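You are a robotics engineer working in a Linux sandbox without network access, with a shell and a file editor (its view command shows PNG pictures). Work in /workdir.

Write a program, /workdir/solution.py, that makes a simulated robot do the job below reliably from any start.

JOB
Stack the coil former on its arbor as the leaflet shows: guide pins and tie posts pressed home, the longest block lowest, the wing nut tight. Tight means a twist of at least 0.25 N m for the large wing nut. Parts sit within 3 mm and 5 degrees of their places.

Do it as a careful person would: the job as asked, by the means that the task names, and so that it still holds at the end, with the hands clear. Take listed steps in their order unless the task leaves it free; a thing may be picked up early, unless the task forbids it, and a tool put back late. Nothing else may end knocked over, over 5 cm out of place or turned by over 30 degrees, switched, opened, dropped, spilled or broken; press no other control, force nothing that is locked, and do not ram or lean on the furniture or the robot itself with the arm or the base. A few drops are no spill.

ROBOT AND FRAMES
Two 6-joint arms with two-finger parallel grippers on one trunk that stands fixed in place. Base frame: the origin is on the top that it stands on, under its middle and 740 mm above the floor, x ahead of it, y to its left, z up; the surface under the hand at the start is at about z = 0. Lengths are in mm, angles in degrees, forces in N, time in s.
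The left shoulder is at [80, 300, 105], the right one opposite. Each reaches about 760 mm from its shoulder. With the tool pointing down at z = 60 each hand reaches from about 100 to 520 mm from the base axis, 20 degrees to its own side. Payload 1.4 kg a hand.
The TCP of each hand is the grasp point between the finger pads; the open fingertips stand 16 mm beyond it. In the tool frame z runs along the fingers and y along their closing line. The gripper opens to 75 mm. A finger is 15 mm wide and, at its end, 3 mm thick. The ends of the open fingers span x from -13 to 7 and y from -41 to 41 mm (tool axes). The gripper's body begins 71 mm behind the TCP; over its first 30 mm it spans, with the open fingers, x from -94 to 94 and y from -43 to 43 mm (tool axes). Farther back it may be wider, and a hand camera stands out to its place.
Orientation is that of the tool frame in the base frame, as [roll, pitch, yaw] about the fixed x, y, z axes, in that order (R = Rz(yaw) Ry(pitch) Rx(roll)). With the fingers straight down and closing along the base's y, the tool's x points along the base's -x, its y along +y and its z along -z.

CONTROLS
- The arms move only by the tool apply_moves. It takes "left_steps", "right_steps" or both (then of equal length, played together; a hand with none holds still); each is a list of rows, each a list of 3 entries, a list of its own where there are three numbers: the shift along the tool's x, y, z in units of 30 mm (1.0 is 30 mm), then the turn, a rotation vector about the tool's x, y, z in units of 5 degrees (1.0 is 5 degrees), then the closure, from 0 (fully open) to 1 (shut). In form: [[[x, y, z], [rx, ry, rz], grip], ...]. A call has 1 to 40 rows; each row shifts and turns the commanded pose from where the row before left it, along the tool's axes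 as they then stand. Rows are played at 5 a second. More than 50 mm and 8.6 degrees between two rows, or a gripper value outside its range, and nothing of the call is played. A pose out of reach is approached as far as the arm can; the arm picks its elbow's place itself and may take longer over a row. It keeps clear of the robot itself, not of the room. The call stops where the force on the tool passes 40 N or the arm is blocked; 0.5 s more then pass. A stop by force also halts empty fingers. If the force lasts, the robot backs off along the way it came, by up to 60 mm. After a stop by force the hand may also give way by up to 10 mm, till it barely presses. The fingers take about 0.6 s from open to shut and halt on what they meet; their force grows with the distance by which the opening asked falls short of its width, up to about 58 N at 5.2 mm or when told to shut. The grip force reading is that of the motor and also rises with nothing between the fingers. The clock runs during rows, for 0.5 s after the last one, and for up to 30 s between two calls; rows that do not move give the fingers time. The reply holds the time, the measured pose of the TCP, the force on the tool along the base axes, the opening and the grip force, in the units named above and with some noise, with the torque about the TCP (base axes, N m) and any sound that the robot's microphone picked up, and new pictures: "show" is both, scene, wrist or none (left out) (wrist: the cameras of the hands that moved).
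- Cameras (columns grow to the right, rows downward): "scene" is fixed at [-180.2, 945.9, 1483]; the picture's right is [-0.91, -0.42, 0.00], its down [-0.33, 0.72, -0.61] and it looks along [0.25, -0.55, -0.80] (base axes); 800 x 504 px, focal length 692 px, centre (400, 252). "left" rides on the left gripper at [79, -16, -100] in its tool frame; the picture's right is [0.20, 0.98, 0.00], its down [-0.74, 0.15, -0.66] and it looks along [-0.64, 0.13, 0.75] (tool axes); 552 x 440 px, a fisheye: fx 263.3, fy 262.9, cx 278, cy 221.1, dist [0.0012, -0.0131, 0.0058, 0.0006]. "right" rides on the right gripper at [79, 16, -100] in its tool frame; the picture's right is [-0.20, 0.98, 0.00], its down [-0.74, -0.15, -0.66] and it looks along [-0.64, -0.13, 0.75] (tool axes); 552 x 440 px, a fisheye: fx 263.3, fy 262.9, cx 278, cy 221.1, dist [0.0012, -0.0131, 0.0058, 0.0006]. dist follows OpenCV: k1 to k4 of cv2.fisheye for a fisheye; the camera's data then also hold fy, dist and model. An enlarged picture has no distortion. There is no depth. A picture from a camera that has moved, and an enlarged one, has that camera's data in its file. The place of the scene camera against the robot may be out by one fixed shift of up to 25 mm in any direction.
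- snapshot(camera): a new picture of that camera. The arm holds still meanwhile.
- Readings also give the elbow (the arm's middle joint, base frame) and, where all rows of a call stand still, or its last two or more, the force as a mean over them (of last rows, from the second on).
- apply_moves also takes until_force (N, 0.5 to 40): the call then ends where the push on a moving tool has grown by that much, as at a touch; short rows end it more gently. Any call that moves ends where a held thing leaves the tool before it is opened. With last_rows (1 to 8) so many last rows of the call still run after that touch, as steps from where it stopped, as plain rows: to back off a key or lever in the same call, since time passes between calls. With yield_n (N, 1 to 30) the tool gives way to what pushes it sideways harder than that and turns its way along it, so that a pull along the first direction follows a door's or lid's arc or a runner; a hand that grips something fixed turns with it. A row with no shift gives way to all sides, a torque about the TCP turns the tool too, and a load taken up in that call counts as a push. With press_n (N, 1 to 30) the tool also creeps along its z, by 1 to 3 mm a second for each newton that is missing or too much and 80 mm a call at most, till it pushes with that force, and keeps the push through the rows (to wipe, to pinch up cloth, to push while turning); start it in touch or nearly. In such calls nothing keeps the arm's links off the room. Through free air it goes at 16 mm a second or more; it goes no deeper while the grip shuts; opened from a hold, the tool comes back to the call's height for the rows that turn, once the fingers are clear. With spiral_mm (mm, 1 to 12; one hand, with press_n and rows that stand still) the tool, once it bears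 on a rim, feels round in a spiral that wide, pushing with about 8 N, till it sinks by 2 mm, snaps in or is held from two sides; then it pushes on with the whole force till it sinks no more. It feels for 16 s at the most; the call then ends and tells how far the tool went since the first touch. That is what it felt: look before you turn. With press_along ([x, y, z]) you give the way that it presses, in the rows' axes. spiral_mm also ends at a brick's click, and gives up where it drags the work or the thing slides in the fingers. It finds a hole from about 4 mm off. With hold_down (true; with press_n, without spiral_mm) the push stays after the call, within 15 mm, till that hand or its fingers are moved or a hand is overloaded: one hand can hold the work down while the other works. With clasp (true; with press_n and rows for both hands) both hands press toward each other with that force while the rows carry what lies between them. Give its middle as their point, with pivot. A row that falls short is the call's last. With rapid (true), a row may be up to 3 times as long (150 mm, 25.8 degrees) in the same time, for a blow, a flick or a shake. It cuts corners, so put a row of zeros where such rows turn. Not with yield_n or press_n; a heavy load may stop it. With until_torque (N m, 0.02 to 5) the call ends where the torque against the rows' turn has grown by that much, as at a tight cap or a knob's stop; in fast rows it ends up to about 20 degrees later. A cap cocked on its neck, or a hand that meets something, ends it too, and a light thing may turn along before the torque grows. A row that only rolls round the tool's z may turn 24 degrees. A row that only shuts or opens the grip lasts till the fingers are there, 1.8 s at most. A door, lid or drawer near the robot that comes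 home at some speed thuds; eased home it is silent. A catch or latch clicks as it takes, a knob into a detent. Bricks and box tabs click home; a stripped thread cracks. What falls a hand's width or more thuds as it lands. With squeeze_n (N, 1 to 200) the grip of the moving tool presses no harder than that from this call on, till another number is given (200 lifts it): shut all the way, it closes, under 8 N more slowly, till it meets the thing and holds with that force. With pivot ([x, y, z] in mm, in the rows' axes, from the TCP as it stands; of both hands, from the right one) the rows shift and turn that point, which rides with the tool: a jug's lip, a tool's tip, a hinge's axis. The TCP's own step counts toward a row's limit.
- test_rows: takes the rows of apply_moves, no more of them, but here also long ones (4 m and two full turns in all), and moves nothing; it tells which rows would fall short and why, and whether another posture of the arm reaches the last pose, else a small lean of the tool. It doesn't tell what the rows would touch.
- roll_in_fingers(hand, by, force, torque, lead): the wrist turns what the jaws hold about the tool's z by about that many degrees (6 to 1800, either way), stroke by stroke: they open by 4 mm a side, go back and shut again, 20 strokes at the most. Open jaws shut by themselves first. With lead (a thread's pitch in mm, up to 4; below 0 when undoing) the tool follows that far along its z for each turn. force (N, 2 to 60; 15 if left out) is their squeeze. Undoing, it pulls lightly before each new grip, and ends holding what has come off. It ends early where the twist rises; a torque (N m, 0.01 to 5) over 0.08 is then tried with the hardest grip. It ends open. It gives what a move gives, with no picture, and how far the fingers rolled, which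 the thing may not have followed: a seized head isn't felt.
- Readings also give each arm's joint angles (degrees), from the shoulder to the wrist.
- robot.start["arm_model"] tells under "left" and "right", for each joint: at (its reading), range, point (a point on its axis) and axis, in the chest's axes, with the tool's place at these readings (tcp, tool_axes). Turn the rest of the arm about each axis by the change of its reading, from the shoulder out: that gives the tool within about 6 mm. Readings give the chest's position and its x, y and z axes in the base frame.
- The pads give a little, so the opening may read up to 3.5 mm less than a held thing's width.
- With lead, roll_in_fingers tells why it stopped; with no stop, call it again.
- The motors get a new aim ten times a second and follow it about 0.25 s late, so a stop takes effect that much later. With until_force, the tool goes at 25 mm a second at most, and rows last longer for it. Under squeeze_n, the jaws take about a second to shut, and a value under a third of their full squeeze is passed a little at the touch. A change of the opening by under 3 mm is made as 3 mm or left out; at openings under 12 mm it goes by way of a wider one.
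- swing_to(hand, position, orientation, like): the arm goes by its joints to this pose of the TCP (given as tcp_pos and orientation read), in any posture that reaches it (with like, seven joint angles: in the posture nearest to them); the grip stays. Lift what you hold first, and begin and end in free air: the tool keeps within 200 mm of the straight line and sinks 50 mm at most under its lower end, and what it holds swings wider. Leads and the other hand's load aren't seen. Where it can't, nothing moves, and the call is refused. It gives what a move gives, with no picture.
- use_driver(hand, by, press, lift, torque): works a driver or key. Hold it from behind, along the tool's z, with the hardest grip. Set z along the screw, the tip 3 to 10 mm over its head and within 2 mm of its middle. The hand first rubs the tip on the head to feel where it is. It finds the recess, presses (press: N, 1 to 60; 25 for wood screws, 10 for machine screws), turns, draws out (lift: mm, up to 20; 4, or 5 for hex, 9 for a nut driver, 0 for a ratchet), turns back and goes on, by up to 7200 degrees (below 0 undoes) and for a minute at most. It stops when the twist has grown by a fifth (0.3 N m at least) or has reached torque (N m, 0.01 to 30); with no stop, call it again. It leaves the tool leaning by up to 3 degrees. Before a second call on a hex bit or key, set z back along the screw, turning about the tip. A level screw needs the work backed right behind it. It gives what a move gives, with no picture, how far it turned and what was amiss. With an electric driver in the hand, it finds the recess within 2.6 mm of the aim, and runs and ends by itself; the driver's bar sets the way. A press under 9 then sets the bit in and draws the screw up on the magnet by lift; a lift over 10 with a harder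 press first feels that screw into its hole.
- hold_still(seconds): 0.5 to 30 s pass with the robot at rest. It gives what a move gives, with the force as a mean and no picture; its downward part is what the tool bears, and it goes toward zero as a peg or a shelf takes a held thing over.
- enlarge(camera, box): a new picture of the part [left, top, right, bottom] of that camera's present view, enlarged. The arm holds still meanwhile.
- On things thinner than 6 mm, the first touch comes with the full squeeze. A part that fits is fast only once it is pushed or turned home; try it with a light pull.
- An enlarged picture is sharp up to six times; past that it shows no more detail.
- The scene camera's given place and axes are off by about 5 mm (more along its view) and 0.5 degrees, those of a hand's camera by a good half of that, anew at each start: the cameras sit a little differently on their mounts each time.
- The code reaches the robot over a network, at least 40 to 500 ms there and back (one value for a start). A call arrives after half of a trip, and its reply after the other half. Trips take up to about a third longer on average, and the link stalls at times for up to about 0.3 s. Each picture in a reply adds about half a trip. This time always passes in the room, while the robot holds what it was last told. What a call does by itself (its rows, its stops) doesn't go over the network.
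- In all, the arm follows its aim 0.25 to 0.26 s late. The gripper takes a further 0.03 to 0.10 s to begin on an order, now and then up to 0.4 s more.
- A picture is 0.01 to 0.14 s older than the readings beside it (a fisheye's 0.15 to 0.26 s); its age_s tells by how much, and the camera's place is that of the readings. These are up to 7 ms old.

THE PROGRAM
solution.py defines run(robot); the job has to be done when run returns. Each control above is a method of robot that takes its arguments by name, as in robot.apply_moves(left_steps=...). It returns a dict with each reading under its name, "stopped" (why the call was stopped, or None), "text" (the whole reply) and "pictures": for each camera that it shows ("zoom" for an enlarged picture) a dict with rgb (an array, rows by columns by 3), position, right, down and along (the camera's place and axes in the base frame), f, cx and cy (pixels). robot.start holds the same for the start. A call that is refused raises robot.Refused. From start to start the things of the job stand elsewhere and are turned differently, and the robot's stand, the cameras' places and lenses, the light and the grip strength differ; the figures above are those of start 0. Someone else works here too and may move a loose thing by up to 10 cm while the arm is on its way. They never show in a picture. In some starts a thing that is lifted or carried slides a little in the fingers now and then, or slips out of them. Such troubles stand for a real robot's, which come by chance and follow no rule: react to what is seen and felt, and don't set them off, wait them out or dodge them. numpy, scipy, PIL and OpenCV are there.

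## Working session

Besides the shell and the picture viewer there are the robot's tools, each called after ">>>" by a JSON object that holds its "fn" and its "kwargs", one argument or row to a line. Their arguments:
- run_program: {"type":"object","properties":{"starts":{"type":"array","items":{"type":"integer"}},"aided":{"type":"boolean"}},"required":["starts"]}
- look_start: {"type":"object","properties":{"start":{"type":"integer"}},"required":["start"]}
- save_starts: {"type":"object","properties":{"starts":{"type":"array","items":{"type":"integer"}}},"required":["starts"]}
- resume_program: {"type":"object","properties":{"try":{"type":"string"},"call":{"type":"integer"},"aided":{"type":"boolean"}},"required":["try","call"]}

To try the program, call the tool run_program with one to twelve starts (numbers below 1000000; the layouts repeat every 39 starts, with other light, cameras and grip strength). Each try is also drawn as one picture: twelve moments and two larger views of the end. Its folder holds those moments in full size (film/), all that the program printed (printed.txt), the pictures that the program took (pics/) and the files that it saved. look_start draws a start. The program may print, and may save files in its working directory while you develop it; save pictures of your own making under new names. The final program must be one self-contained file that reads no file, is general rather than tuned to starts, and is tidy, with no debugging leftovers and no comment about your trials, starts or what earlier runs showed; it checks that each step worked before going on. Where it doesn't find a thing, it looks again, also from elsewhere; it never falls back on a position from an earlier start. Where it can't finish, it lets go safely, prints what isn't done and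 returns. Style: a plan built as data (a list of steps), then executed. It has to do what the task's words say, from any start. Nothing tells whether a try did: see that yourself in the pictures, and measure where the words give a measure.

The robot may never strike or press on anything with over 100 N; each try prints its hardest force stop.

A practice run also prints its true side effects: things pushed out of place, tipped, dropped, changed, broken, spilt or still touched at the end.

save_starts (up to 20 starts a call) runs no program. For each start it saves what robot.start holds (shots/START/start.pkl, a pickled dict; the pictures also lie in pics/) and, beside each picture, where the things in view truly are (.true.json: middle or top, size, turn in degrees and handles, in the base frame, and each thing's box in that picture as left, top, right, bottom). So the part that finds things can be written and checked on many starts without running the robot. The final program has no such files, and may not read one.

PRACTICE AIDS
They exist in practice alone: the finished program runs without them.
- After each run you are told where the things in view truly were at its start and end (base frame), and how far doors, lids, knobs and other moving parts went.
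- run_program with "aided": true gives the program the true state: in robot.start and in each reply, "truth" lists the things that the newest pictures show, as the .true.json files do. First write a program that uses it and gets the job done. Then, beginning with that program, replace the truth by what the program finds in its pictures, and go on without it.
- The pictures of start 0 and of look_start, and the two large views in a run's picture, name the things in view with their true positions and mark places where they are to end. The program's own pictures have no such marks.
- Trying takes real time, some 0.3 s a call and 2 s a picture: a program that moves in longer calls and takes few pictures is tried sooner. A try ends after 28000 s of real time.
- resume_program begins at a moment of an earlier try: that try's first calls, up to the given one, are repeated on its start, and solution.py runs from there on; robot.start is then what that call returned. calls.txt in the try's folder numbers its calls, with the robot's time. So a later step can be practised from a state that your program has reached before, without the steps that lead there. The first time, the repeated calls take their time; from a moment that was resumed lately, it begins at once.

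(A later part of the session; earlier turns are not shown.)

```bash
cd /workdir; cat src/85_steps.py src/90_plan.py
```

```text
# -------------------------------------------------------------------------------------------- seating the parts

HOLE_DEPTH = 10.0
PIN_TOPS = 108 - HOLE_DEPTH
THREAD = 99.0                           # the height at which the thread takes the nut
TIGHT = 0.55                            # N m: well over what is asked, as the arm's friction is in the reading
PITCH = 1.5
ROUND_WINGS = 66.0                      # the opening with which the fingers pass round the nut


def height(hand, seat):
    """How far the hand's load is above its seat."""
    return (inverse(seat) @ hand.load)[Z, 3]


def is_past(hand, seat, level):
    """Whether the load is in line with its seat, and below this level."""
    return height(hand, seat) < level and norm(where(inverse(seat) @ hand.load)[:2]) < 1.3


def holding_at(hand, seat, heights):
    """The tool's poses that have the load so far above its seat."""
    return shift(z=heights) @ seat @ inverse(hand.hold)


def dip(hand, seat, rim, depth, sway):
    """Lift the load clear of a rim and lower it so far past it.  The wrist sways first, which frees sticking joints."""
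    tools = holding_at(hand, seat, rim + np.array([10, 3, -depth]))
    axis = joint_axes(links(hand.joints, hand.side), hand.side)[4] @ tools[0, :3, :3]
    hand.line(tools[0] @ twist([0, 0, 0, *sway * axis]), *tools[1:], pace=GENTLE, free=False, rest=1)


def rub(hand, seat, radius):
    """Slide the load round in a narrowing spiral under a light push, so that it drops past what it has caught on."""
    share, level = np.linspace(0, 1, 57), height(hand, seat)
    reach, angle = radius * np.minimum(7 * share, 1.1 * (1 - share)), 7 * math.pi * share
    tools = shift(reach * np.cos(angle), reach * np.sin(angle)) @ holding_at(hand, seat, level - 1)
    strain = deflection(hand.joints, hand.side, (0, 0, -3), carry(seat, (0, 0, level)))
    hand.follow(hand.model.joints(tools), radius / 2.5, free=False, strain=strain, rest=0)
    hand.push(holding_at(hand, seat, height(hand, seat)), (0, 0, 0), where(seat))


def about(frame, angles, rise=0.0):
    """Motions round and along the z axis of a frame."""
    return frame @ shift(z=rise) @ turn(Z, angles) @ inverse(frame)


class Builder(Handler):
    """Seats the parts on the arbor."""

    def present(self, step):
        """Fetch the step's part and hold it over its seat, in sight of both cameras."""
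        hand, placing = self.fetch(step)
        seat = placing.seat
        above = hand.model.joints(holding_at(hand, seat, step.rim + np.array([25, 18, 10])))
        self.go(self.other(hand), REST)
        self.go(hand, above[np.argmax(np.minimum(leeway(above), 3))])
        self.check_grip(hand)
        way_down = hand.model.joints(holding_at(hand, seat, np.linspace(step.rim, placing.low, 4)))
        self.watch(hand, carry(seat, (0, 0, step.rim + 5)), way_down)
        self.sight_load(hand, watched=True)
        return hand, placing

    def enter_hole(self, hand, seat):
        """Lower a pin or a post into the mouth of its hole; where it catches, rub it in, or lift it and aim anew."""
        for attempt in range(6):
            dip(hand, seat, 0, 5, 3 * (-1) ** attempt)
            self.sight_load(hand, watched=True)
            if attempt % 2 and not is_past(hand, seat, -1.5):
                rub(hand, seat, 3)
                self.sight_load(hand, watched=True)
            if hand.snapped or is_past(hand, seat, -1.5):
                return
        raise Setback(f"the {hand.held.kind.name} does not go into its hole")

    def pass_rim(self, hand, seat, rim):
        """Lower the load over the end of the shaft or of the pins; where it catches, lift it and aim anew."""
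        whim = np.random.default_rng(self.setbacks)
        for attempt in range(10):
            dip(hand, seat @ shift(*whim.normal(0, 0.1 * attempt, 2)), rim, 11, 3 * (-1) ** attempt * (rim == SHAFT))
            self.check_grip(hand)
            if height(hand, seat) > rim - 6 and attempt % 4 == 3:
                rub(hand, seat, 3)
            if height(hand, seat) < rim - 6:
                return
            if attempt % 2 == 0:
                dip(hand, seat, rim, -2.5, 0)
                self.sight_load(hand, watched=True)
        raise Setback(f"the {hand.held.kind.name} does not go on")

    def sight_seated(self, thing, seat, heights, hands, enough=0.4):
        """See how high, and how far turned, a part sits on the arbor; returns the height."""
        kind, shape = thing.kind, thing.kind.shape
        target = carry(seat, shape.middle + (0, 0, np.mean(heights)))
        views = [self.true_view(hand, target, 130 + np.ptp(heights)) for hand in hands]
        blockers, guesses, fits = self.blockers(thing), [], [Fit(seat, 0.0, 0.0)]
        for level in heights:
            turns_freely = kind is NUT or abs(level - PIN_TOPS) < 2
            guesses += [shift(z=level) @ seat @ turn(Z, by)
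                        for by in np.arange(0, 180, 250 / shape.radius if turns_freely else 180)]
        for guess in align(shape, guesses, 1.5, views, blockers)[:6]:
            start = shift(*(where(seat) - where(guess))[:2]) @ guess
            fits.append(fit(shape, start, start, (0.5, 0.5, 3, 2, 2, 6), views, blockers, guess=guess))
        found = max(fits, key=lambda found: found.support)
        if found.support < enough:
            raise Setback(f"the {kind.name} does not show on the arbor")
        thing.pose = found.pose
        return (inverse(seat) @ found.pose)[Z, 3]

    def is_home(self, thing, seat, step, start, enough=0.4):
        """Whether a part that was let go at the height start now sits where it should."""
        heights = np.arange(step.home - 2, max(start, step.home) + 3, 2.5)
        thing.placed = self.sight_seated(thing, seat, heights, self.hands, enough) < step.home + step.slack
        if thing.placed and thing.kind is not NUT:
            thing.pose = shift(z=step.home) @ seat
        return thing.placed

    def leave(self, hand, step, seat):
        """Let the load go; unless it has snapped home, see that it has sunk to its place."""
        thing, start = hand.held, height(hand, seat)
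        self.let_go(hand).pose = shift(z=step.home) @ seat
        thing.placed = hand.snapped
        self.withdraw(hand)
        if not thing.placed and not self.is_home(thing, seat, step, start):
            raise Setback(f"the {step.kind.name} sits too high")

    def press_in(self, step):
        """Set a pin or a post in its hole, and press harder and harder till it is heard to snap home."""
        hand = self.holder()
        if not hand and any(self.depth(step, thing.pose) > 1 for thing in self.spare(step.kind)):
            hand = self.seize(self.choose(step))
        elif not (hand and hand.snapped):
            hand, placing = self.present(step)
            self.enter_hole(hand, placing.seat)
        seat = shift(*carry(self.arbor.pose, (step.x, 0, 0))) @ turn(Z, yaw_of(hand.load))
        pressed = holding_at(hand, seat, step.home)
        for force in (9, 18, 26, 34):
            if not hand.snapped:
                hand.push(pressed, (0, 0, -force), where(seat))
        hand.push(pressed, (0, 0, 0), where(seat))
        if not hand.snapped:
            raise Setback(f"the {step.kind.name} does not snap in")
        self.leave(hand, step, seat)

    def stack(self, step):
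        """Thread a part over the shaft, and over the guide pins if it goes so low, and lower it to its place."""
        hand, placing = self.present(step)
        for rim in (SHAFT, PIN_TOPS):
            if rim > step.home:
                self.pass_rim(hand, placing.seat, rim)
        level = height(hand, placing.seat)
        if level > placing.low + 3:
            self.slide(hand, shift(z=level) @ placing.seat, placing.low + 1 - level)
        self.leave(hand, step, placing.seat)

    def inspect_seat(self, thing, step):
        """Look from two sides whether a part is on the step's seat; it is lost if it doesn't show there."""
        seat = self.arbor.pose @ shift(step.x)
        target = carry(seat, (0, 0, step.home + 2 * step.kind.shape.middle[Z] + 2))
        thing.pose, self.last_seen = None, target
        for hand in self.hands:
            self.go(hand, REST)
        for hand in self.hands:
            with contextlib.suppress(Setback):
                self.go(hand, Space(self, hand).vantage(target, (220, 260, 300), lambda joints, sight: (
                    abs(steepness(sight) - 25 - 5 * self.setbacks) + 0.05 * norm(joints - REST)), self.bodies()), OPEN)
        with contextlib.suppress(Setback):
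            self.is_home(thing, seat, step, step.rim, enough=0.5)

    def free(self, hand):
        """Get an empty hand away from whatever it is round or next to."""
        if hand.closure == 1:
            hand.prepare_grip(min(hand.opening + 14, OPEN))
        if Space(self, hand, floor=0).clearance(hand.joints, hand.opening) < 8:
            self.withdraw(hand)

    def recover(self, step):
        """After a setback: ease the arms, get the empty hands clear, and find out where the step's parts are."""
        for hand in self.hands:
            hand.relax()
            if hand.has_dropped:
                self.mislay(self.let_go(hand))
            if not hand.held:
                self.free(hand)
        hand = self.holder()
        if hand:
            if self.setbacks % (6 if step.kind is PIN else 3) == 0 and not self.depth(step, hand.load):
                self.put_down(hand, plan_regrasp(self, hand, step))
            return
        doubtful = [thing for thing in self.spare(step.kind) if self.depth(step, thing.pose)]
        if self.last_seen is not None and norm((self.last_seen - carry(self.arbor.pose, (step.x, 0, 0)))[:2]) < 30:
            doubtful += self.lost(step.kind)
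        if doubtful:
            self.inspect_seat(doubtful[0], step)
        if self.lost(step.kind):
            self.find_lost()

    def plan_turning(self, nut, step):
        """The hand that turns the nut, and its pose at the end of a stroke for a nut at height zero."""
        axis = self.arbor.pose
        headings, leans = grid(np.arange(0, 360, 10), np.arange(10, 56, 5))
        tools = np.array([shift(*where(axis)) @ shift(z=20) @ turn(Z, heading) @ pinch(lean, 5)
                          for heading, lean in zip(headings, leans)])
        moves = about(axis, *grid([-20, 20, 60, 100], [step.home, THREAD + 3, THREAD + 25]))
        (rating, n), hand = max(((Space(self, hand, [nut], REST, 0).best_way(tools, moves, ROUND_WINGS, -abs(leans - 20) / 2), hand)
                                 for hand in self.hands), key=lambda option: option[0][0])
        if n is None:
            raise Setback("no hand has room to turn the nut")
        return hand, tools[n], headings[n]

    def screw_down(self, step):
        """Turn the nut tight in strokes of a quarter turn, gripping its neck and its wings' tips by turns."""
        nut, axis = self.all(NUT)[0], self.arbor.pose
        hand, tool, heading = self.plan_turning(nut, step)
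        level, stalls = min((inverse(axis) @ nut.pose)[Z, 3], THREAD), 0
        sweep = lambda start, end: hand.model.joints(about(axis, np.linspace(start, end, 10)[1:], level) @ tool)
        self.go(self.other(hand), REST)
        self.go(hand, hand.model.joints(about(axis, 90, level + 25) @ tool), ROUND_WINGS)
        hand.line(about(axis, 90, level) @ tool)
        for count in range(36):
            start, briskly = 90, level > step.home + 0.9 and not stalls
            if count % 3 == 0 or not briskly:
                change = self.sight_seated(nut, axis, level + np.array([-2, 0, 2]), [hand]) - level
                level += change * (0.3 if abs(change) < 2 else 0.8)
                start = (yaw_of(nut.pose) - heading - 10) % 90 + 10
            if abs(start - 90) > 6:
                hand.follow(sweep(90, start), rest=0)
            hand.prepare_grip(0)
            try:
                hand.follow(sweep(start, 0), 90 if briskly else 14, free=False, rest=0, rapid=briskly, until_torque=0.3)
                end, stalled = 0, abs(hand.torque[Z]) > 0.3
            except Setback:
                end, stalled = yaw_of(hand.pose @ inverse(tool)), True
            level -= PITCH * (start - end) / 360
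            enough = TIGHT - 0.05 * stalls
            while stalled and end > -17 and abs(hand.torque[Z]) < enough:
                hand.follow(sweep(end, end - 3)[-1:], free=False, rest=0)
                end -= 3
            tight = abs(hand.torque[Z]) >= enough and level < step.home + step.slack
            hand.prepare_grip(ROUND_WINGS)
            if tight:
                return self.withdraw(hand)
            stalls += abs(hand.torque[Z]) > 0.3
            if stalls > 4:
                break
            hand.follow(sweep(end, 90), 115, free=False, rest=0, rapid=True)
        raise Setback("the nut does not get tight on the stack")

    def retire(self, step):
        """Lay down whatever is still held for this step, and take both hands clear."""
        with contextlib.suppress(Setback):
            if self.holder() and not self.depth(step, self.holder().load):
                self.put_down(self.holder(), plan_regrasp(self, self.holder(), step))
        for hand in self.hands:
            with contextlib.suppress(Setback):
                if hand.held:
                    self.let_go(hand)
                self.free(hand)
                self.go(hand, REST)
# -------------------------------------------------------------------------------------------------------- plan

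ATTEMPTS = 9                            # at one step


def pressed(kind, x):
    return Step(Builder.press_in, kind, x, rim=0, free=-HOLE_DEPTH, home=-HOLE_DEPTH, slack=-math.inf)


def stacked(kind, home):
    return Step(Builder.stack, kind, 0, rim=SHAFT, free=max(home, 70), home=home, slack=2.5)


ASSEMBLY = [
    pressed(PIN, -20), pressed(PIN, 20),
    stacked(PLATE, 0), stacked(RED, 5),
    stacked(PLATE, 17), stacked(YELLOW, 22),
    stacked(PLATE, 34), stacked(GREEN, 39),
    stacked(PLATE, 51), stacked(BLUE, 56),
    stacked(PLATE, 68), stacked(WHITE, 73),
    stacked(PLATE, 85),
    pressed(POST, -70), pressed(POST, 70),
    Step(Builder.stack, NUT, 0, rim=SHAFT, free=109, home=THREAD, slack=8),
    Step(Builder.screw_down, NUT, 0, rim=THREAD, free=90, home=90, slack=2.5),
]
CLEARING = [replace(step, action=functools.partial(Builder.move_in_time, earlier=ASSEMBLY[2:n]))
            for n, step in enumerate(ASSEMBLY[:-1]) if step.kind not in (PIN, PLATE)]
PLAN = ASSEMBLY[:2] + CLEARING + ASSEMBLY[2:]


def carry_out(builder, step):
    """Do one step, trying again in other ways after a setback."""
    placed = lambda: sum(thing.placed for thing in builder.things)
    before = placed()
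    for builder.setbacks in range(ATTEMPTS):
        try:
            if builder.setbacks:
                builder.recover(step)
            if placed() == before:
                step.action(builder, step)
            return
        except Setback as setback:
            print(f"Setback: {setback}.")
    raise Setback(f"the {step.kind.name} was given up")


def run(robot):
    builder, todo = Builder(robot), list(PLAN)
    try:
        builder.get_ready()
        while todo:
            carry_out(builder, todo[0])
            todo.pop(0)
        print("The coil former is stacked and its nut is tight.")
    except Setback as setback:
        left = [f"{step.action.__name__} {step.kind.name}" for step in ASSEMBLY if any(step is each for each in todo)]
        print(f"Stopped: {setback}. Not done: {', '.join(left)}.")
    builder.retire((todo or PLAN)[0])
```

```bash
cd /workdir; cat dev/build.sh dev/harness.py dev/dbg.py dev/pl.py; cat tmp/cut.py
```

```text
#!/bin/bash
# build.sh [extra dev files...]  -> solution.py with the harness ; build.sh final -> clean
cd /workdir
if [ "$1" = final ]; then cat src/[0-9]*.py > solution.py; else cat src/[0-9]*.py "$@" dev/harness.py > solution.py; fi
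python3 -m py_compile solution.py && wc -l solution.py

# ---- dev harness (not part of the final program)
import pickle, time, traceback, builtins, os
np.set_printoptions(precision=2, suppress=True, linewidth=200)
WALL_LIMIT = globals().get('WALL_LIMIT', 1500)
class TimeUp(BaseException): pass
class Recorder:
    def __init__(s, robot):
        s._r = robot; s.Refused = robot.Refused; s.start = robot.start; s.log = [('start', {}, s.slim(robot.start))]; s.t = robot.start['t']; s.t0 = time.time()
    def slim(s, r):
        r = dict(r); r['pictures'] = {k: {a: b for a, b in p.items() if a != 'rgb'} for k, p in (r.get('pictures') or {}).items()}
        r['wall'] = time.time()
        return r
    def __getattr__(s, name):
        def call(**k):
            if time.time() - s.t0 > WALL_LIMIT or os.path.exists('/workdir/tmp/STOP'): raise TimeUp()
            try: r = getattr(s._r, name)(**k)
            except s.Refused as e:
                s.log.append((name, k, 'REFUSED ' + str(e))); print('REFUSED', name, e); raise
            s.log.append((name, k, s.slim(r))); s.t = r.get('t', s.t)
            if r.get('stopped'): print('STOPPED', r['stopped'][:90])
            if r.get('heard'): print('HEARD', r['heard'])
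            if len(s.log) % 50 == 0: pickle.dump(s.log, open('log.pkl', 'wb'))
            return r
        return call
NOTES = []
def print(*a):
    NOTES.append('%d %.0fs ' % (len(REC.log) - 1, REC.t) + ' '.join(str(x) for x in a))
    with open('notes.txt', 'a') as f: f.write(NOTES[-1] + '\n')
_run = run
def run(robot):
    global REC
    REC = Recorder(robot); t0 = time.time(); c0 = time.process_time()
    try: _run(REC)
    except TimeUp: print('TIME UP')
    except Exception: print(traceback.format_exc()); builtins.print('CRASH')
    finally:
        pickle.dump(REC.log, open('log.pkl', 'wb'))
        builtins.print(NOTES[-1][:160] if NOTES else '', '| setbacks', sum('Setback' in n for n in NOTES), '| wall', round(time.time() - t0), 'cpu', round(time.process_time() - c0))

# ---- dev tracing
def _wrap(cls,name,after):
    f=getattr(cls,name)
    def g(s,*a,**k):
        r=f(s,*a,**k);after(s,r,*a,**k);return r
    setattr(cls,name,g)
def _lean(g): return round(float(np.degrees(np.arccos(np.clip(-g[2,2],-1,1)))*np.sign(-g[2,0] or 1)))
_wrap(Handler,'choose',lambda s,r,st:r.hand and print('choose',st.kind.name,r.hand.name,round(r.rating),'lean',_lean(r.grip),where(r.grip).round(),'at',r.thing.middle.round()))
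_wrap(Handler,'put_down',lambda s,r,h,p:print('put down at',where(p).round()))
SEAT=[np.eye(4)]
_mo=Handler.move_out
def _move_out(s,g,*a):
    if g.hand: T=g.thing.pose@g.grip;print('move out',g.thing.kind.name,g.hand.name,round(g.rating),'at',g.thing.middle.round(),'w',g.width,g.opening,'tilt',round(np.degrees(np.arccos(np.clip(-T[2,2],-1,1)))),'roll',round(np.degrees(np.arcsin(T[2,1]))),'skew',round(np.degrees(np.arcsin(min(1,abs(T[:3,1]@g.thing.pose[:3,g.thing.kind.long_axis]))))))
    _mo(s,g,*a)
Handler.move_out=_move_out
_rub=rub
def rub(h,seat,r): print('  rub',r);_rub(h,seat,r)
_fo=Hand.follow
def _follow(s,path,pace=TRAVEL,free=True,strain=0.0,**o):
    try: _fo(s,path,pace,free,strain,**o)
    finally:
        if s.closure==1 and not s.held: print('  torque',s.torque,'yaw',yaw_of(s.pose,Y).round(1),'w',s.opening,'F',s.force.round())
Hand.follow=_follow
def _fetched(s,r,st): SEAT[0]=r[1].seat;print('placing',round(r[1].rating),'low',r[1].low)
_wrap(Handler,'fetch',_fetched)
_fit=fit;LAST=[]
def fit(*a,**k):
    F=_fit(*a,**k);LAST.append((a[0],F));return F
def _sup(shape): return round(float(max([F.support for sh,F in LAST if sh is shape],default=0)),2)
_sl=Handler.sight_load
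def _sight_load(s,h,watched=False):
    old=h.hold;sh=h.held.kind.shape;LAST.clear()
    try: _sl(s,h,watched)
    finally: print('  load',_sup(sh),untwist(h.hold@inverse(old)).round(1),'w',h.opening,*(('at',untwist(inverse(SEAT[0])@h.pose@h.hold).round(1),'F',h.force[2]) if watched else ()))
Handler.sight_load=_sight_load
_la=Handler.look_again
def _look_again(s,h,t):
    old=t.pose;LAST.clear()
    try: _la(s,h,t)
    finally: print('  again',_sup(t.kind.shape),t.pose is not None and untwist(inverse(old)@t.pose).round(1))
Handler.look_again=_look_again
_ss=Builder.sight_seated
def _sight_seated(s,t,seat,*a,**k):
    LAST.clear()
    try: return _ss(s,t,seat,*a,**k)
    finally: print('  seated',_sup(t.kind.shape),t.pose is not None and untwist(inverse(seat)@t.pose).round(1))
Builder.sight_seated=_sight_seated
_co=carry_out
def carry_out(b,st):
    k=[s is st for s in ASSEMBLY]
    if True in k: mark(b,str(k.index(True)))
    elif st is CLEARING[0]: mark(b,'c')
    _co(b,st)
def save_world(w,name='world.pkl'):
    pickle.dump(dict(things=[(t.kind.name,t.pose) for t in w.things],placed=[t.placed for t in w.things],errors=[h.model.errors for h in w.hands],
      sightings=[w.calibration.sightings[h] for h in w.hands],floor=w.floor,bench=w.bench,last_seen=w.last_seen,
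      hands=[dict(aim=h.aim,joints=h.joints,extra_trail=h.extra_trail,closure=h.closure,balance=h.balance,mount=h.model.mount,hold=h.hold,held=h.held and w.things.index(h.held),first=dict(h.first_picture,rgb=h.first_picture['rgb']*0)) for h in w.hands]),open(name,'wb'))
def load_world(cls,robot,path):
    D=pickle.load(open(path,'rb'));K={k.name:k for k in globals().values() if isinstance(k,Kind)}
    st=dict(robot.start);st['pictures']={n:dict(d['first'],rgb=d['first']['rgb']+1) for n,d in zip(('left','right'),D['hands'])};robot.start=st
    w=cls(robot);w.things=[Thing(K[k],p,pl) for (k,p),pl in zip(D['things'],D['placed'])];w.arbor=w.calibration.arbor=w.things[0];w.floor=D['floor'];w.bench=D['bench'];w.last_seen=D.get('last_seen')
    for h,d,e,s in zip(w.hands,D['hands'],D['errors'],D['sightings']):
        h.model.errors=e;h.model.mount=d['mount'];w.calibration.sightings[h]=s;h.held=d['held'] and w.things[d['held']]
        for k in('aim','joints','extra_trail','closure','balance','hold'): setattr(h,k,d.get(k,getattr(h,k)))
    return w
def mark(w,tag):
    save_world(w,f'state_{tag}.pkl');save_world(w);print('MARK',tag)
"""planning test of all steps with teleporting hands: pl.py layout-or-run ..."""
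exec(open('/workdir/dev/lib.py').read());exec(open('/workdir/dev/fake.py').read())
OUT=[]
def seize(s,g):
    g.hand.held,g.hand.hold,g.hand.opening=g.thing,inverse(g.grip),g.width-1.5;OUT.append(g.hand.name[0]+str(round(g.rating)));return g.hand
def put_down(s,h,p): h.held.pose=p;h.held=None;OUT[-1]='*'+OUT[-1]+'>'
Handler.seize=seize;Handler.put_down=put_down;Handler.lift=lambda *a:0;Hand.line=lambda *a,**k:0
def test(W,name):
    OUT.clear();t0=time.process_time()
    for h in W.hands: h.joints=REST.astype(float)
    for k,st in enumerate(PLAN[:-1]):
        if any(st is c for c in CLEARING):
            n=len(OUT)
            try: st.action(W,st)
            except Setback as e: OUT.append(f'[c{e}]');W.hands[0].held=W.hands[1].held=None
            if len(OUT)>n: OUT.append(st.kind.name[:3]+' ')
            continue
        try: h,p=W.fetch(st);thing=h.held;OUT.append((f'^{p.low-st.home:.0f}' if p.low-st.home>20 else '')+' ')
        except Setback as e: OUT.append(f'[{e}] ');thing=(W.spare(st.kind)+W.lost(st.kind))[0]
        for h in W.hands: h.held=None
        thing.pose=W.arbor.pose@shift(st.x,0,st.home);thing.placed=True
    try: h,_,hd=W.plan_turning(W.all(NUT)[0],PLAN[-1]);OUT.append(f'turn {h.name[0]}{hd}')
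    except Setback as e: OUT.append(f' [{e}]')
    print(name[-3:],''.join(OUT),f'({time.process_time()-t0:.0f}s)',flush=True)
if __name__=='__main__':
  for a in sys.argv[1:]:
    try: W=replay_from(a,0)[1] if '_' in a else truth_world(int(a))
    except Exception as e: print(a,repr(e)[:60]);continue
    test(W,a)

PLAN=PLAN[:3]
```

```bash
cd /workdir; cat dev/lib.py dev/sub.py dev/tb.py dev/ent.py tmp/pc.py
```

```text
"""load all src modules into one namespace"""
import glob,sys,pickle,json,os,re,time
sys.path.insert(0,'/workdir/dev')
from sheet import sheet
for _f in sorted(glob.glob('/workdir/src/[0-9]*.py')):
    exec(compile(open(_f).read(),_f,'exec'))
if os.path.exists('/workdir/tmp/s.png'): os.remove('/workdir/tmp/s.png')
np.set_printoptions(precision=2,suppress=True,linewidth=200)
@functools.lru_cache(maxsize=4)
def load_log(run):
    L=pickle.load(open(f'/workdir/runs/{run}/log.pkl','rb'))
    files=sorted(glob.glob(f'/workdir/runs/{run}/pics/*.png'),key=lambda f:int(os.path.basename(f).split('_')[0]))
    for k,p in L[0][2]['pictures'].items(): p['file']=f'/workdir/runs/{run}/pics/000_{k}.png'
    files=[f for f in files if not os.path.basename(f).startswith('000_')]
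    ps=[p for nm,a,r in L[1:] if not isinstance(r,str) for p in r['pictures'].values()]
    for p,f in zip(ps[::-1],files[::-1]): p['file']=f
    return L
def with_rgb(run,n,r):
    r=dict(r);r['pictures']={k:dict(p,rgb=cv2.imread(p['file'])[:,:,::-1].copy() if os.path.exists(p.get('file','')) else np.ones((440,552,3),np.uint8)) for k,p in r['pictures'].items()};return r
class Replay:
    class Refused(Exception): pass
    class End(BaseException): pass
    def __init__(s,run,until=None):
        s.run=run;s.log=load_log(run);s.n=0;s.start=with_rgb(run,0,s.log[0][2]);s.until=until or len(s.log)-1;s.t=0
    def __getattr__(s,name):
        def call(**k):
            if s.n>=s.until: raise s.End('end of log')
            s.n+=1;nm,args,r=s.log[s.n]
            if nm!=name: raise s.End(f'call {s.n}: {name} but log has {nm}')
            if isinstance(r,str): raise s.Refused(r)
            s.t=r.get('t',s.t);return with_rgb(s.run,s.n,r)
        return call
def truths(run):
    out={}
    for nm,a,r in load_log(run):
        if isinstance(r,str): continue
        tr=r.get('truth') or []
        for l in (tr.values() if isinstance(tr,dict) else [tr]):
            for t in l:
                c=np.array(t['centre'])
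                if not any(norm(c-np.array(o['centre']))<4 for o in out.setdefault(t['name'],[])): out[t['name']].append(t)
    return out
def survey_views(run):
    """Hands and views of a logged run (uncalibrated)"""
    R=Replay(run);H={n:Hand(R,n) for n in('left','right')};V=[]
    for n,(nm,a,r) in enumerate(R.log):
        if nm=='apply_moves' or nm=='swing_to':
            h=H[a['hand'] if nm=='swing_to' else 'left' if 'left_steps' in a else 'right']
            if nm=='swing_to': h.aim=backward(h.reading,h.side)
            else:
                T=forward(h.aim,h.side)
                for s,w,g in a[h.name+'_steps']: T=T@twist(np.r_[np.array(s)*30,np.array(w)*5])
                h.aim=backward(T,h.side)
            if not isinstance(r,str): h.take(r)
        elif nm in('snapshot','enlarge'):
            V.append(View(H[a['camera']],list(with_rgb(run,n,r)['pictures'].values())[0]));V[-1].n=n
    return H,V
def draw(view,items,k=1,blockers=(),crop=None):
    """items: (shape,pose[,bgr])"""
    im=cv2.resize(view.picture['rgb'][:,:,::-1],None,fx=k,fy=k,interpolation=cv2.INTER_CUBIC)
    for it in items:
        for u in (view.expect(it[0],it[1],blockers)[1]+.5)*k-.5:
            cv2.circle(im,(int(u[0]*16),int(u[1]*16)),10 if k<2 else 14,it[2] if len(it)>2 else (255,0,255),-1,cv2.LINE_AA,4)
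    if crop is not None:
        c=view.pixels(np.asarray(crop[0],float));im=cv2.getRectSubPix(im,(crop[1],crop[1]),tuple(float(x) for x in c*k))
    return im
def calibrated(st,run='011'):
    D=pickle.load(open(f'/workdir/tmp/cal_{st}.pkl','rb'));w=World(Replay(f'{run}_start{st}'));w.arbor.pose=D['arbor'];V=[]
    for h in w.hands: h.model.errors=D['errors'][h.name]
    for d in D['views']:
        h=w.hands[d['hand']=='right'];h.joints=d['joints'];V.append(View(h,d['picture']))
    return w,V
def ray(view,px):
    p=view.picture;d=(np.array(px,float)-[p['cx'],p['cy']])/[p['f'],p.get('fy',p['f'])]
    if p.get('model')=='fisheye':
        r=norm(d);a=r
        for _ in range(8): a=r/np.polyval([*p['dist'][::-1],1],a*a)
        d=np.r_[d/r*np.sin(a),np.cos(a)]
    else: d=unit(np.r_[d,1])
    return view.pose[:3,:3]@d
def on_plane(view,px,z):
    d=ray(view,px);return view.eye+d*(z-view.eye[2])/d[2]
def triangulate(obs):
    A=[];b=[]
    for v,px in obs:
        d=ray(v,px);P=np.eye(3)-np.outer(d,d);A.append(P);b.append(P@v.eye)
    return np.linalg.lstsq(np.vstack(A),np.concatenate(b),rcond=None)[0]
def run_views(run,ns=None):
    """views of a logged run with its final calibration, by call number; things from world.pkl"""
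    D=pickle.load(open(f'/workdir/runs/{run}/world.pkl','rb'));R=Replay(run);H={n:Hand(R,n) for n in('left','right')};V={}
    for h,e in zip(H.values(),D['errors']): h.model.errors=e
    for n,(nm,a,r) in enumerate(R.log):
        if nm in('apply_moves','swing_to'):
            h=H[a['hand'] if nm=='swing_to' else 'left' if 'left_steps' in a else 'right']
            if nm=='swing_to': h.aim=backward(h.reading,h.side)
            else:
                T=forward(h.aim,h.side)
                for s,w,g in a[h.name+'_steps']: T=T@twist(np.r_[np.array(s)*30,np.array(w)*5])
                h.aim=backward(T,h.side)
            if not isinstance(r,str): h.take(r)
        elif nm in('snapshot','enlarge') and (ns is None or n in ns):
            V[n]=View(H[a['camera']],list(with_rgb(run,n,r)['pictures'].values())[0])
    return V,D['things']
def truth_world(n):
    """a World from the saved truth; the arbor's place is only guessed"""
    w=Builder(Fake(n));T=[]
    for f in glob.glob(f'/workdir/shots/{n}/pics/*.true.json'):
        for t in json.load(open(f))['things']:
            if not any(o['name']==t['name'] and norm(np.subtract(o['centre'],t['centre']))<4 for o in T): T.append(t)
    K={'cheek':PLATE,'red':RED,'yellow':YELLOW,'green':GREEN,'blue':BLUE,'white':WHITE,'guide':PIN,'brass':POST,'large':NUT}
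    w.things.remove(w.all(UNSEEN)[0]);w.floor=10.
    for t in T:
        k=K.get(t['name'].split()[0]);c=t['centre']
        if k is None or not w.lost(k): continue
        P=shift(c[0],c[1])@turn(Z,t['yaw']-90*(k in(NUT,POST)))@k.rests[int(k is NUT and t['tilt']<95)]
        w.lost(k)[0].pose=shift(c[0],c[1],5) if k is PIN else P
        if k is PLATE: w.things.append(Thing(RIBS,P))
    a,b=[where(t.pose) for t in w.all(PIN)];w.all(PIN_BLOCK)[0].pose=shift(*((a+b)/2)[:2])@turn(Z,np.degrees(np.arctan2(*(a-b)[1::-1])))
    c=np.mean([where(t.pose) for t in w.all(PLATE)],0);pts=np.vstack([carry(P,s.cloud) for s,P,_ in w.bodies()])
    def gap(x,y): return min(ARBOR.shape.distance(carry(inverse(shift(x,y,10)@turn(Z,90)),pts*[1,1,0])).min(),POST_BLOCK.shape.distance(carry(inverse(shift(x-105,y-55)@turn(Z,90)),pts*[1,1,0])).min(),20)-abs(y-c[1]+295)*.05-abs(x-385)*.05
    x,y=max(((x,y) for x in(285,335,385) for y in c[1]-np.arange(250,345,10)),key=lambda p:gap(*p))
    w.arbor.pose=shift(x,y,BASE_TOP)@turn(Z,90);w.all(POST_BLOCK)[0].pose=shift(x-105,y-55)@turn(Z,90);w.bench=BENCH+[x,y]
    w.things.append(Thing(LEAFLET,shift(x+192,y)@turn(Y,30)))
    return w
def trace(run,a,b):
    """aim less place of each joint after each call"""
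    L=load_log(run);aim={}
    for n,(nm,k,r) in enumerate(L[:b+1]):
        if isinstance(r,str) or nm not in('apply_moves','swing_to'): continue
        name=k.get('hand') or ('left' if 'left_steps' in k else 'right');side=1 if name=='left' else -1
        P=shift(*r[name+'_tcp_pos']);P[:3,:3]=Rotation.from_euler('xyz',r[name+'_orientation'],degrees=True).as_matrix()
        if nm=='swing_to':
            T=shift(*k['position']);T[:3,:3]=Rotation.from_euler('xyz',k['orientation'],degrees=True).as_matrix()
        else:
            T=aim[name]
            for s,w,g in k[name+'_steps']: T=T@twist(np.r_[np.array(s)*30,np.array(w)*5])
        aim[name]=T;q=backward(P,side)
        if n>=a: print(n,name[0],len(k.get(name+'_steps',[])),'q',q.round(1),'lag',(backward(T,side)-q).round(1),'z',round(P[2,3],1),'F',np.round(r[name+'_ft_force']),'w',r[name+'_grip_width'],(r['stopped'] or '')[:40])
def replay_from(run,tag,until=None):
    """(Replay, Builder) at a MARK of a logged run"""
    src=open('/workdir/dev/dbg.py').read();exec(src[src.index('def load_world'):src.index('def mark')],globals())
    n=int([l for l in open(f'/workdir/runs/{run}/notes.txt') if l.strip().endswith(f'MARK {tag}')][0].split()[0])
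    R=Replay(run,until);R.n=n;R.start=[r for _,_,r in R.log[:n+1] if 'left_tcp_pos' in r][-1]
    return R,load_world(Builder,R,f'/workdir/runs/{run}/state_{tag}.pkl')
def spy(shape,IM,R,calls,**k):
    """draw the best fit of this shape in the views at these calls"""
    global fit
    f0=fit;best={}
    def fit(sh,start,frame,spread,views,blockers=(),*a,**kw):
        F=f0(sh,start,frame,spread,views,blockers,*a,**kw)
        if sh is shape and R.n in calls and F.support>best.get(R.n,0):
            best[R.n]=F.support
            for i,v in enumerate(views):
                s=f0(sh,F.pose,frame,[.01]*6,[v],blockers,(2,))
                im=draw(v,[(sh,F.pose),(ARBOR.shape,W.arbor.pose,(0,255,0))],1,[b for b in blockers if b[0] is not ARBOR.shape]);cv2.putText(im,f'{F.support:.2f} own {s.support:.2f} seen {s.seen:.2f}',(60,30),0,.8,(0,255,255),2);IM[R.n,i]=im
        return F
def sub(f,a,b,n=1):
    f='/workdir/'+f;s=open(f).read();assert a in s,(f,a);open(f,'w').write(s.replace(a,b) if n==0 else s.replace(a,b,n))
def block(f,a,b,new):
    f='/workdir/'+f;s=open(f).read();i=s.index(a);j=s.index(b,i) if b else len(s);open(f,'w').write(s[:i]+new+s[j:])
"""time breakdown: tb.py RUN a b"""
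import pickle,sys
run,a,b=sys.argv[1],int(sys.argv[2]),int(sys.argv[3])
L=pickle.load(open(f'/workdir/runs/{run}/log.pkl','rb'));N={}
for l in open(f'/workdir/runs/{run}/notes.txt'):
    p=l.split(' ',2)
    if p[0].isdigit() and len(p)>2: N.setdefault(int(p[0]),[]).append(p[2].strip()[:90])
t=0
for n,(nm,k,r) in enumerate(L[:b+1]):
    if isinstance(r,str): continue
    t1=r.get('t',t)
    if n>=a:
        rows=k.get('left_steps') or k.get('right_steps') or []
        print(n,nm[:7],'L' if 'left_steps' in k else 'R' if 'right_steps' in k else k.get('camera','')[:1],len(rows),f'{t1-t:.1f} extra {t1-t-(len(rows)*.2+.5 if rows else 0):.1f}',' | '.join(N.get(n,[])))
    t=t1
"""statistics of enter(): ent.py RUNPREFIX"""
import glob,re,sys,numpy as np,collections
np.set_printoptions(precision=1,suppress=True,linewidth=200)
R=[]
for f in sorted(glob.glob(f'/workdir/runs/{sys.argv[1]}_*/notes.txt')):
    mark=None;seq=[];per=collections.Counter();off=[]
    for l in open(f):
        if 'MARK' in l: mark=l.split()[-1]
        m=re.search(r' at \[([^\]]*)\] F',l)
        if m: seq.append((mark,np.array(m[1].split(),float)))
        if ' rub ' in l: seq.append((mark,int(l.split()[-1])));per[mark]+=1
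    for i,(mk,v) in enumerate(seq[:-1]):
        if mk in('0','1','13','14','15','c'): continue
        n=seq[i+1][1]
        if isinstance(n,int): continue
        if isinstance(v,int):
            p=seq[i-1][1];rim=120 if p[2]>110 else 98;R.append((f'rub{v}',rim,np.hypot(*p[:2]),n[2]<rim-4))
        elif (120.5<v[2]<127 or 98.5<v[2]<105) and (i==0 or not isinstance(seq[i-1][1],int)):
            rim=120 if v[2]>110 else 98
            if n[2]<v[2]: R.append(('drop',rim,np.hypot(*v[:2]),n[2]<rim-4))
    print(f.split('/')[-2][-3:],dict(per))
for k in('drop','rub3','rub5'):
    for rim in(120,98):
        print(k,rim,' '.join(f'{a}-{b}: {sum(r[3] for r in L)}/{len(L)}' for a,b in((0,.7),(.7,1.2),(1.2,1.7),(1.7,2.5),(2.5,9)) for L in[[r for r in R if r[:2]==(k,rim) and a<=r[2]<b]]))
exec(open('/workdir/dev/lib.py').read())
B=pickle.load(open('tmp/B.pkl','rb'))
np.set_printoptions(precision=0)
def terms(side,q,oth,op=75):
    T=forward(q,side);F=links(q,side);S=gripper(op,side);d=lambda p:S.distance(carry(inverse(T),p)).min()
    up=where(F[1]@shift(z=np.arange(0,265,33)));foot=box((30,90),side*np.arange(205,400,38),(0,));arm=arm_balls(q,side)
    mast=where(shift(-15,0,np.arange(30,800,40)));ob=arm_balls(oth,-side);oc=carry(forward(oth,-side),gripper(75,-side).cloud)
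    oup=np.vstack([where(links(oth,-side)[1]@shift(z=np.arange(0,140,33))),foot*[1,-1,1]])
    return np.array([d(up)-55,d(foot)-55,d(mast)-55,cdist(arm,mast).min()-106,d(ob)-55,cdist(arm,ob).min()-106,d(oc),cdist(arm,oc).min()-48,cdist(spine(q,side),spine(oth,-side)).min()-65,d(oup)-55])
for key in('body','other arm'):
  for tag in('own','other'):
    L=[b for b in B if b[2] is not None and b[4]<15 and key in b[3] and b[0]==tag and forward(b[2],b[1])[2,3]>-10]
    if not L: continue
    E=np.array([terms(b[1],b[2],b[6]) for b in L]);print(key,tag,len(L))
    for k in range(10):
        m=E.argmin(1)==k
        if m.any(): print('  ',k,m.sum(),np.percentile(E[m,k],[0,10,50,90,100]))
for side,q,op in((1,[-29,-35,144,43,63,-33],74),(1,[-25,-29,143,43,73,-26],74),(1,[109,-24,148,62,121,-67],31),(-1,[104,-29,141,70,120,102],50),(1,[69,40,66,39,106,16],46)):
    print(terms(side,np.array(q,float),REST,op),terms(side,np.array(q,float),REST,75).min())
```

```bash
cd /workdir; export OMP_NUM_THREADS=1; python3 tmp/pc.py; sed -n 1,60p src_024/60_space.py; ls runs | tail -30
```

```text
# ---------------------------------------------------------------------------------------------- room to move in

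MARGIN = 16.0                           # kept from everything while travelling
REST = np.array([0, -35, 105, 75, 90, 0.0])             # joint angles of an arm that waits


def spine(joints, side):
    """Points along the tool's axis as the robot itself reckons them; it keeps the two hands' 65 mm apart."""
    return where(forward(joints, side)[..., None, :, :] @ shift(z=np.linspace(-165, 0, 8))).reshape(-1, 3)


class Space:
    """What one hand has to keep clear of, with the other arm as it stands or at each of the given joint angles."""

    def __init__(self, world, hand, without=(), others=None, floor=None):
        self.hand, self.bench = hand, world.bench
        self.floor = world.floor if floor is None else floor
        other = world.other(hand)
        others = np.atleast_2d(other.joints if others is None else others)
        carried = np.vstack([other.shape.cloud] + ([carry(other.hold, other.held.kind.shape.cloud)] if other.held else []))
        self.points = np.vstack([carry(pose, shape.cloud) for shape, pose, _ in world.bodies(without)]
                                + [carry(tool, carried) for tool in other.model.tool(others)])
        self.tall = self.points[self.points[:, Z] > 28][::3]
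        self.balls = np.vstack([*arm_balls(others, other.side), where(shift(-15, 0, np.arange(30, 800, 40))),
                                where(shift(60, 300 * other.side, np.arange(20, 240, 40)))])
        self.spine = spine(others, other.side)
        self.column = where(shift(60, 300 * hand.side, np.arange(20, 140, 40)))

    def clearance(self, joints, opening, load=None):
        """The smallest gap round the arm at these joint angles; a load is (shape, pose in the tool frame)."""
        hand = self.hand
        tool = hand.model.tool(joints)
        shape = gripper(round(opening), hand.side)
        corners = carry(tool, shape.corners)
        arm = arm_balls(joints, hand.side)
        balls = np.vstack([self.balls, self.column, arm[:4]])
        heights = corners[:, Z] - self.floor
        gaps = [np.where(shape.corners[:, Z] > 0, 8 + 3 * heights, heights - 2).min(),     # fingertips may graze
                arm[:, Z].min() - ARM_RADIUS - self.floor, cdist(spine(joints, hand.side), self.spine).min() - 65,
                self.bench[1, X] - corners[:, X].max(),
                min(corners[:, Y].min(), arm[:, Y].min() - ARM_RADIUS) - self.bench[0, Y],
                cdist(arm, self.tall).min(initial=999) - ARM_RADIUS, cdist(arm, self.balls).min() - 2 * ARM_RADIUS - 10]
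        for body, pose in [(shape, tool)] + ([(load[0], tool @ load[1])] if load else []):
            back = inverse(pose)
            near = self.points[norm(self.points - carry(pose, body.middle)) < body.radius + 30]
            gaps += [body.distance(carry(back, near)).min(initial=99), body.distance(carry(back, balls)).min() - 55]
        if load:
            gaps.append(carry(tool @ load[1], load[0].corners)[:, Z].min())
        return min(gaps)

    def route(self, goal):
        """Joint angles to go through on the way to the goal: the shortest free way over lifted and random postures."""
        hand = self.hand
        random = np.random.default_rng(0)
        ends = np.array([hand.joints, goal])
        tools = hand.model.tool(ends)
        lifts = [ends + [0, shoulder, elbow, 0, 0, 0] for shoulder, elbow in ((-5, 0), (-8, -5), (-20, 5), (-20, -15), (-35, 5))]
        lifts += [hand.model.joints(lifted) for by in (30, 70) for lifted in (shift(z=by) @ tools, tools @ shift(z=-by))]
        for margin, count in ((MARGIN, 60), (0.7 * MARGIN, 150), (0.4 * MARGIN, 300)):
            scattered = (hand.joints + random.uniform(-0.2, 1.2, (count, 6)).clip(0, 1) * (goal - hand.joints)
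022_start165
022_start166
022_start167
023_start168
023_start169
023_start170
023_start171
023_start172
023_start173
023_start174
023_start179
023_start180
023_start181
023_start183
023_start184
024_start185
024_start186
024_start187
024_start188
024_start189
024_start190
024_start191
024_start192
024_start193
024_start194
024_start195
025_start134
026_start173
026_start188
026_start190Traceback (most recent call last):
  File "/workdir/tmp/pc.py", line 14, in <module>
    E=np.array([terms(b[1],b[2],b[6]) for b in L]);print(key,tag,len(L))
                ~~~~~^^^^^^^^^^^^^^^^
  File "/workdir/tmp/pc.py", line 9, in terms
    return np.array([d(up)-55,d(foot)-55,d(mast)-55,cdist(arm,mast).min()-106,d(ob)-55,cdist(arm,ob).min()-106,d(oc),cdist(arm,oc).min()-48,cdist(spine(q,side),spine(oth,-side)).min()-65,d(oup)-55])
                                                                                                                                                  ^^^^^
NameError: name 'spine' is not defined. Did you mean: 'spins'?
```

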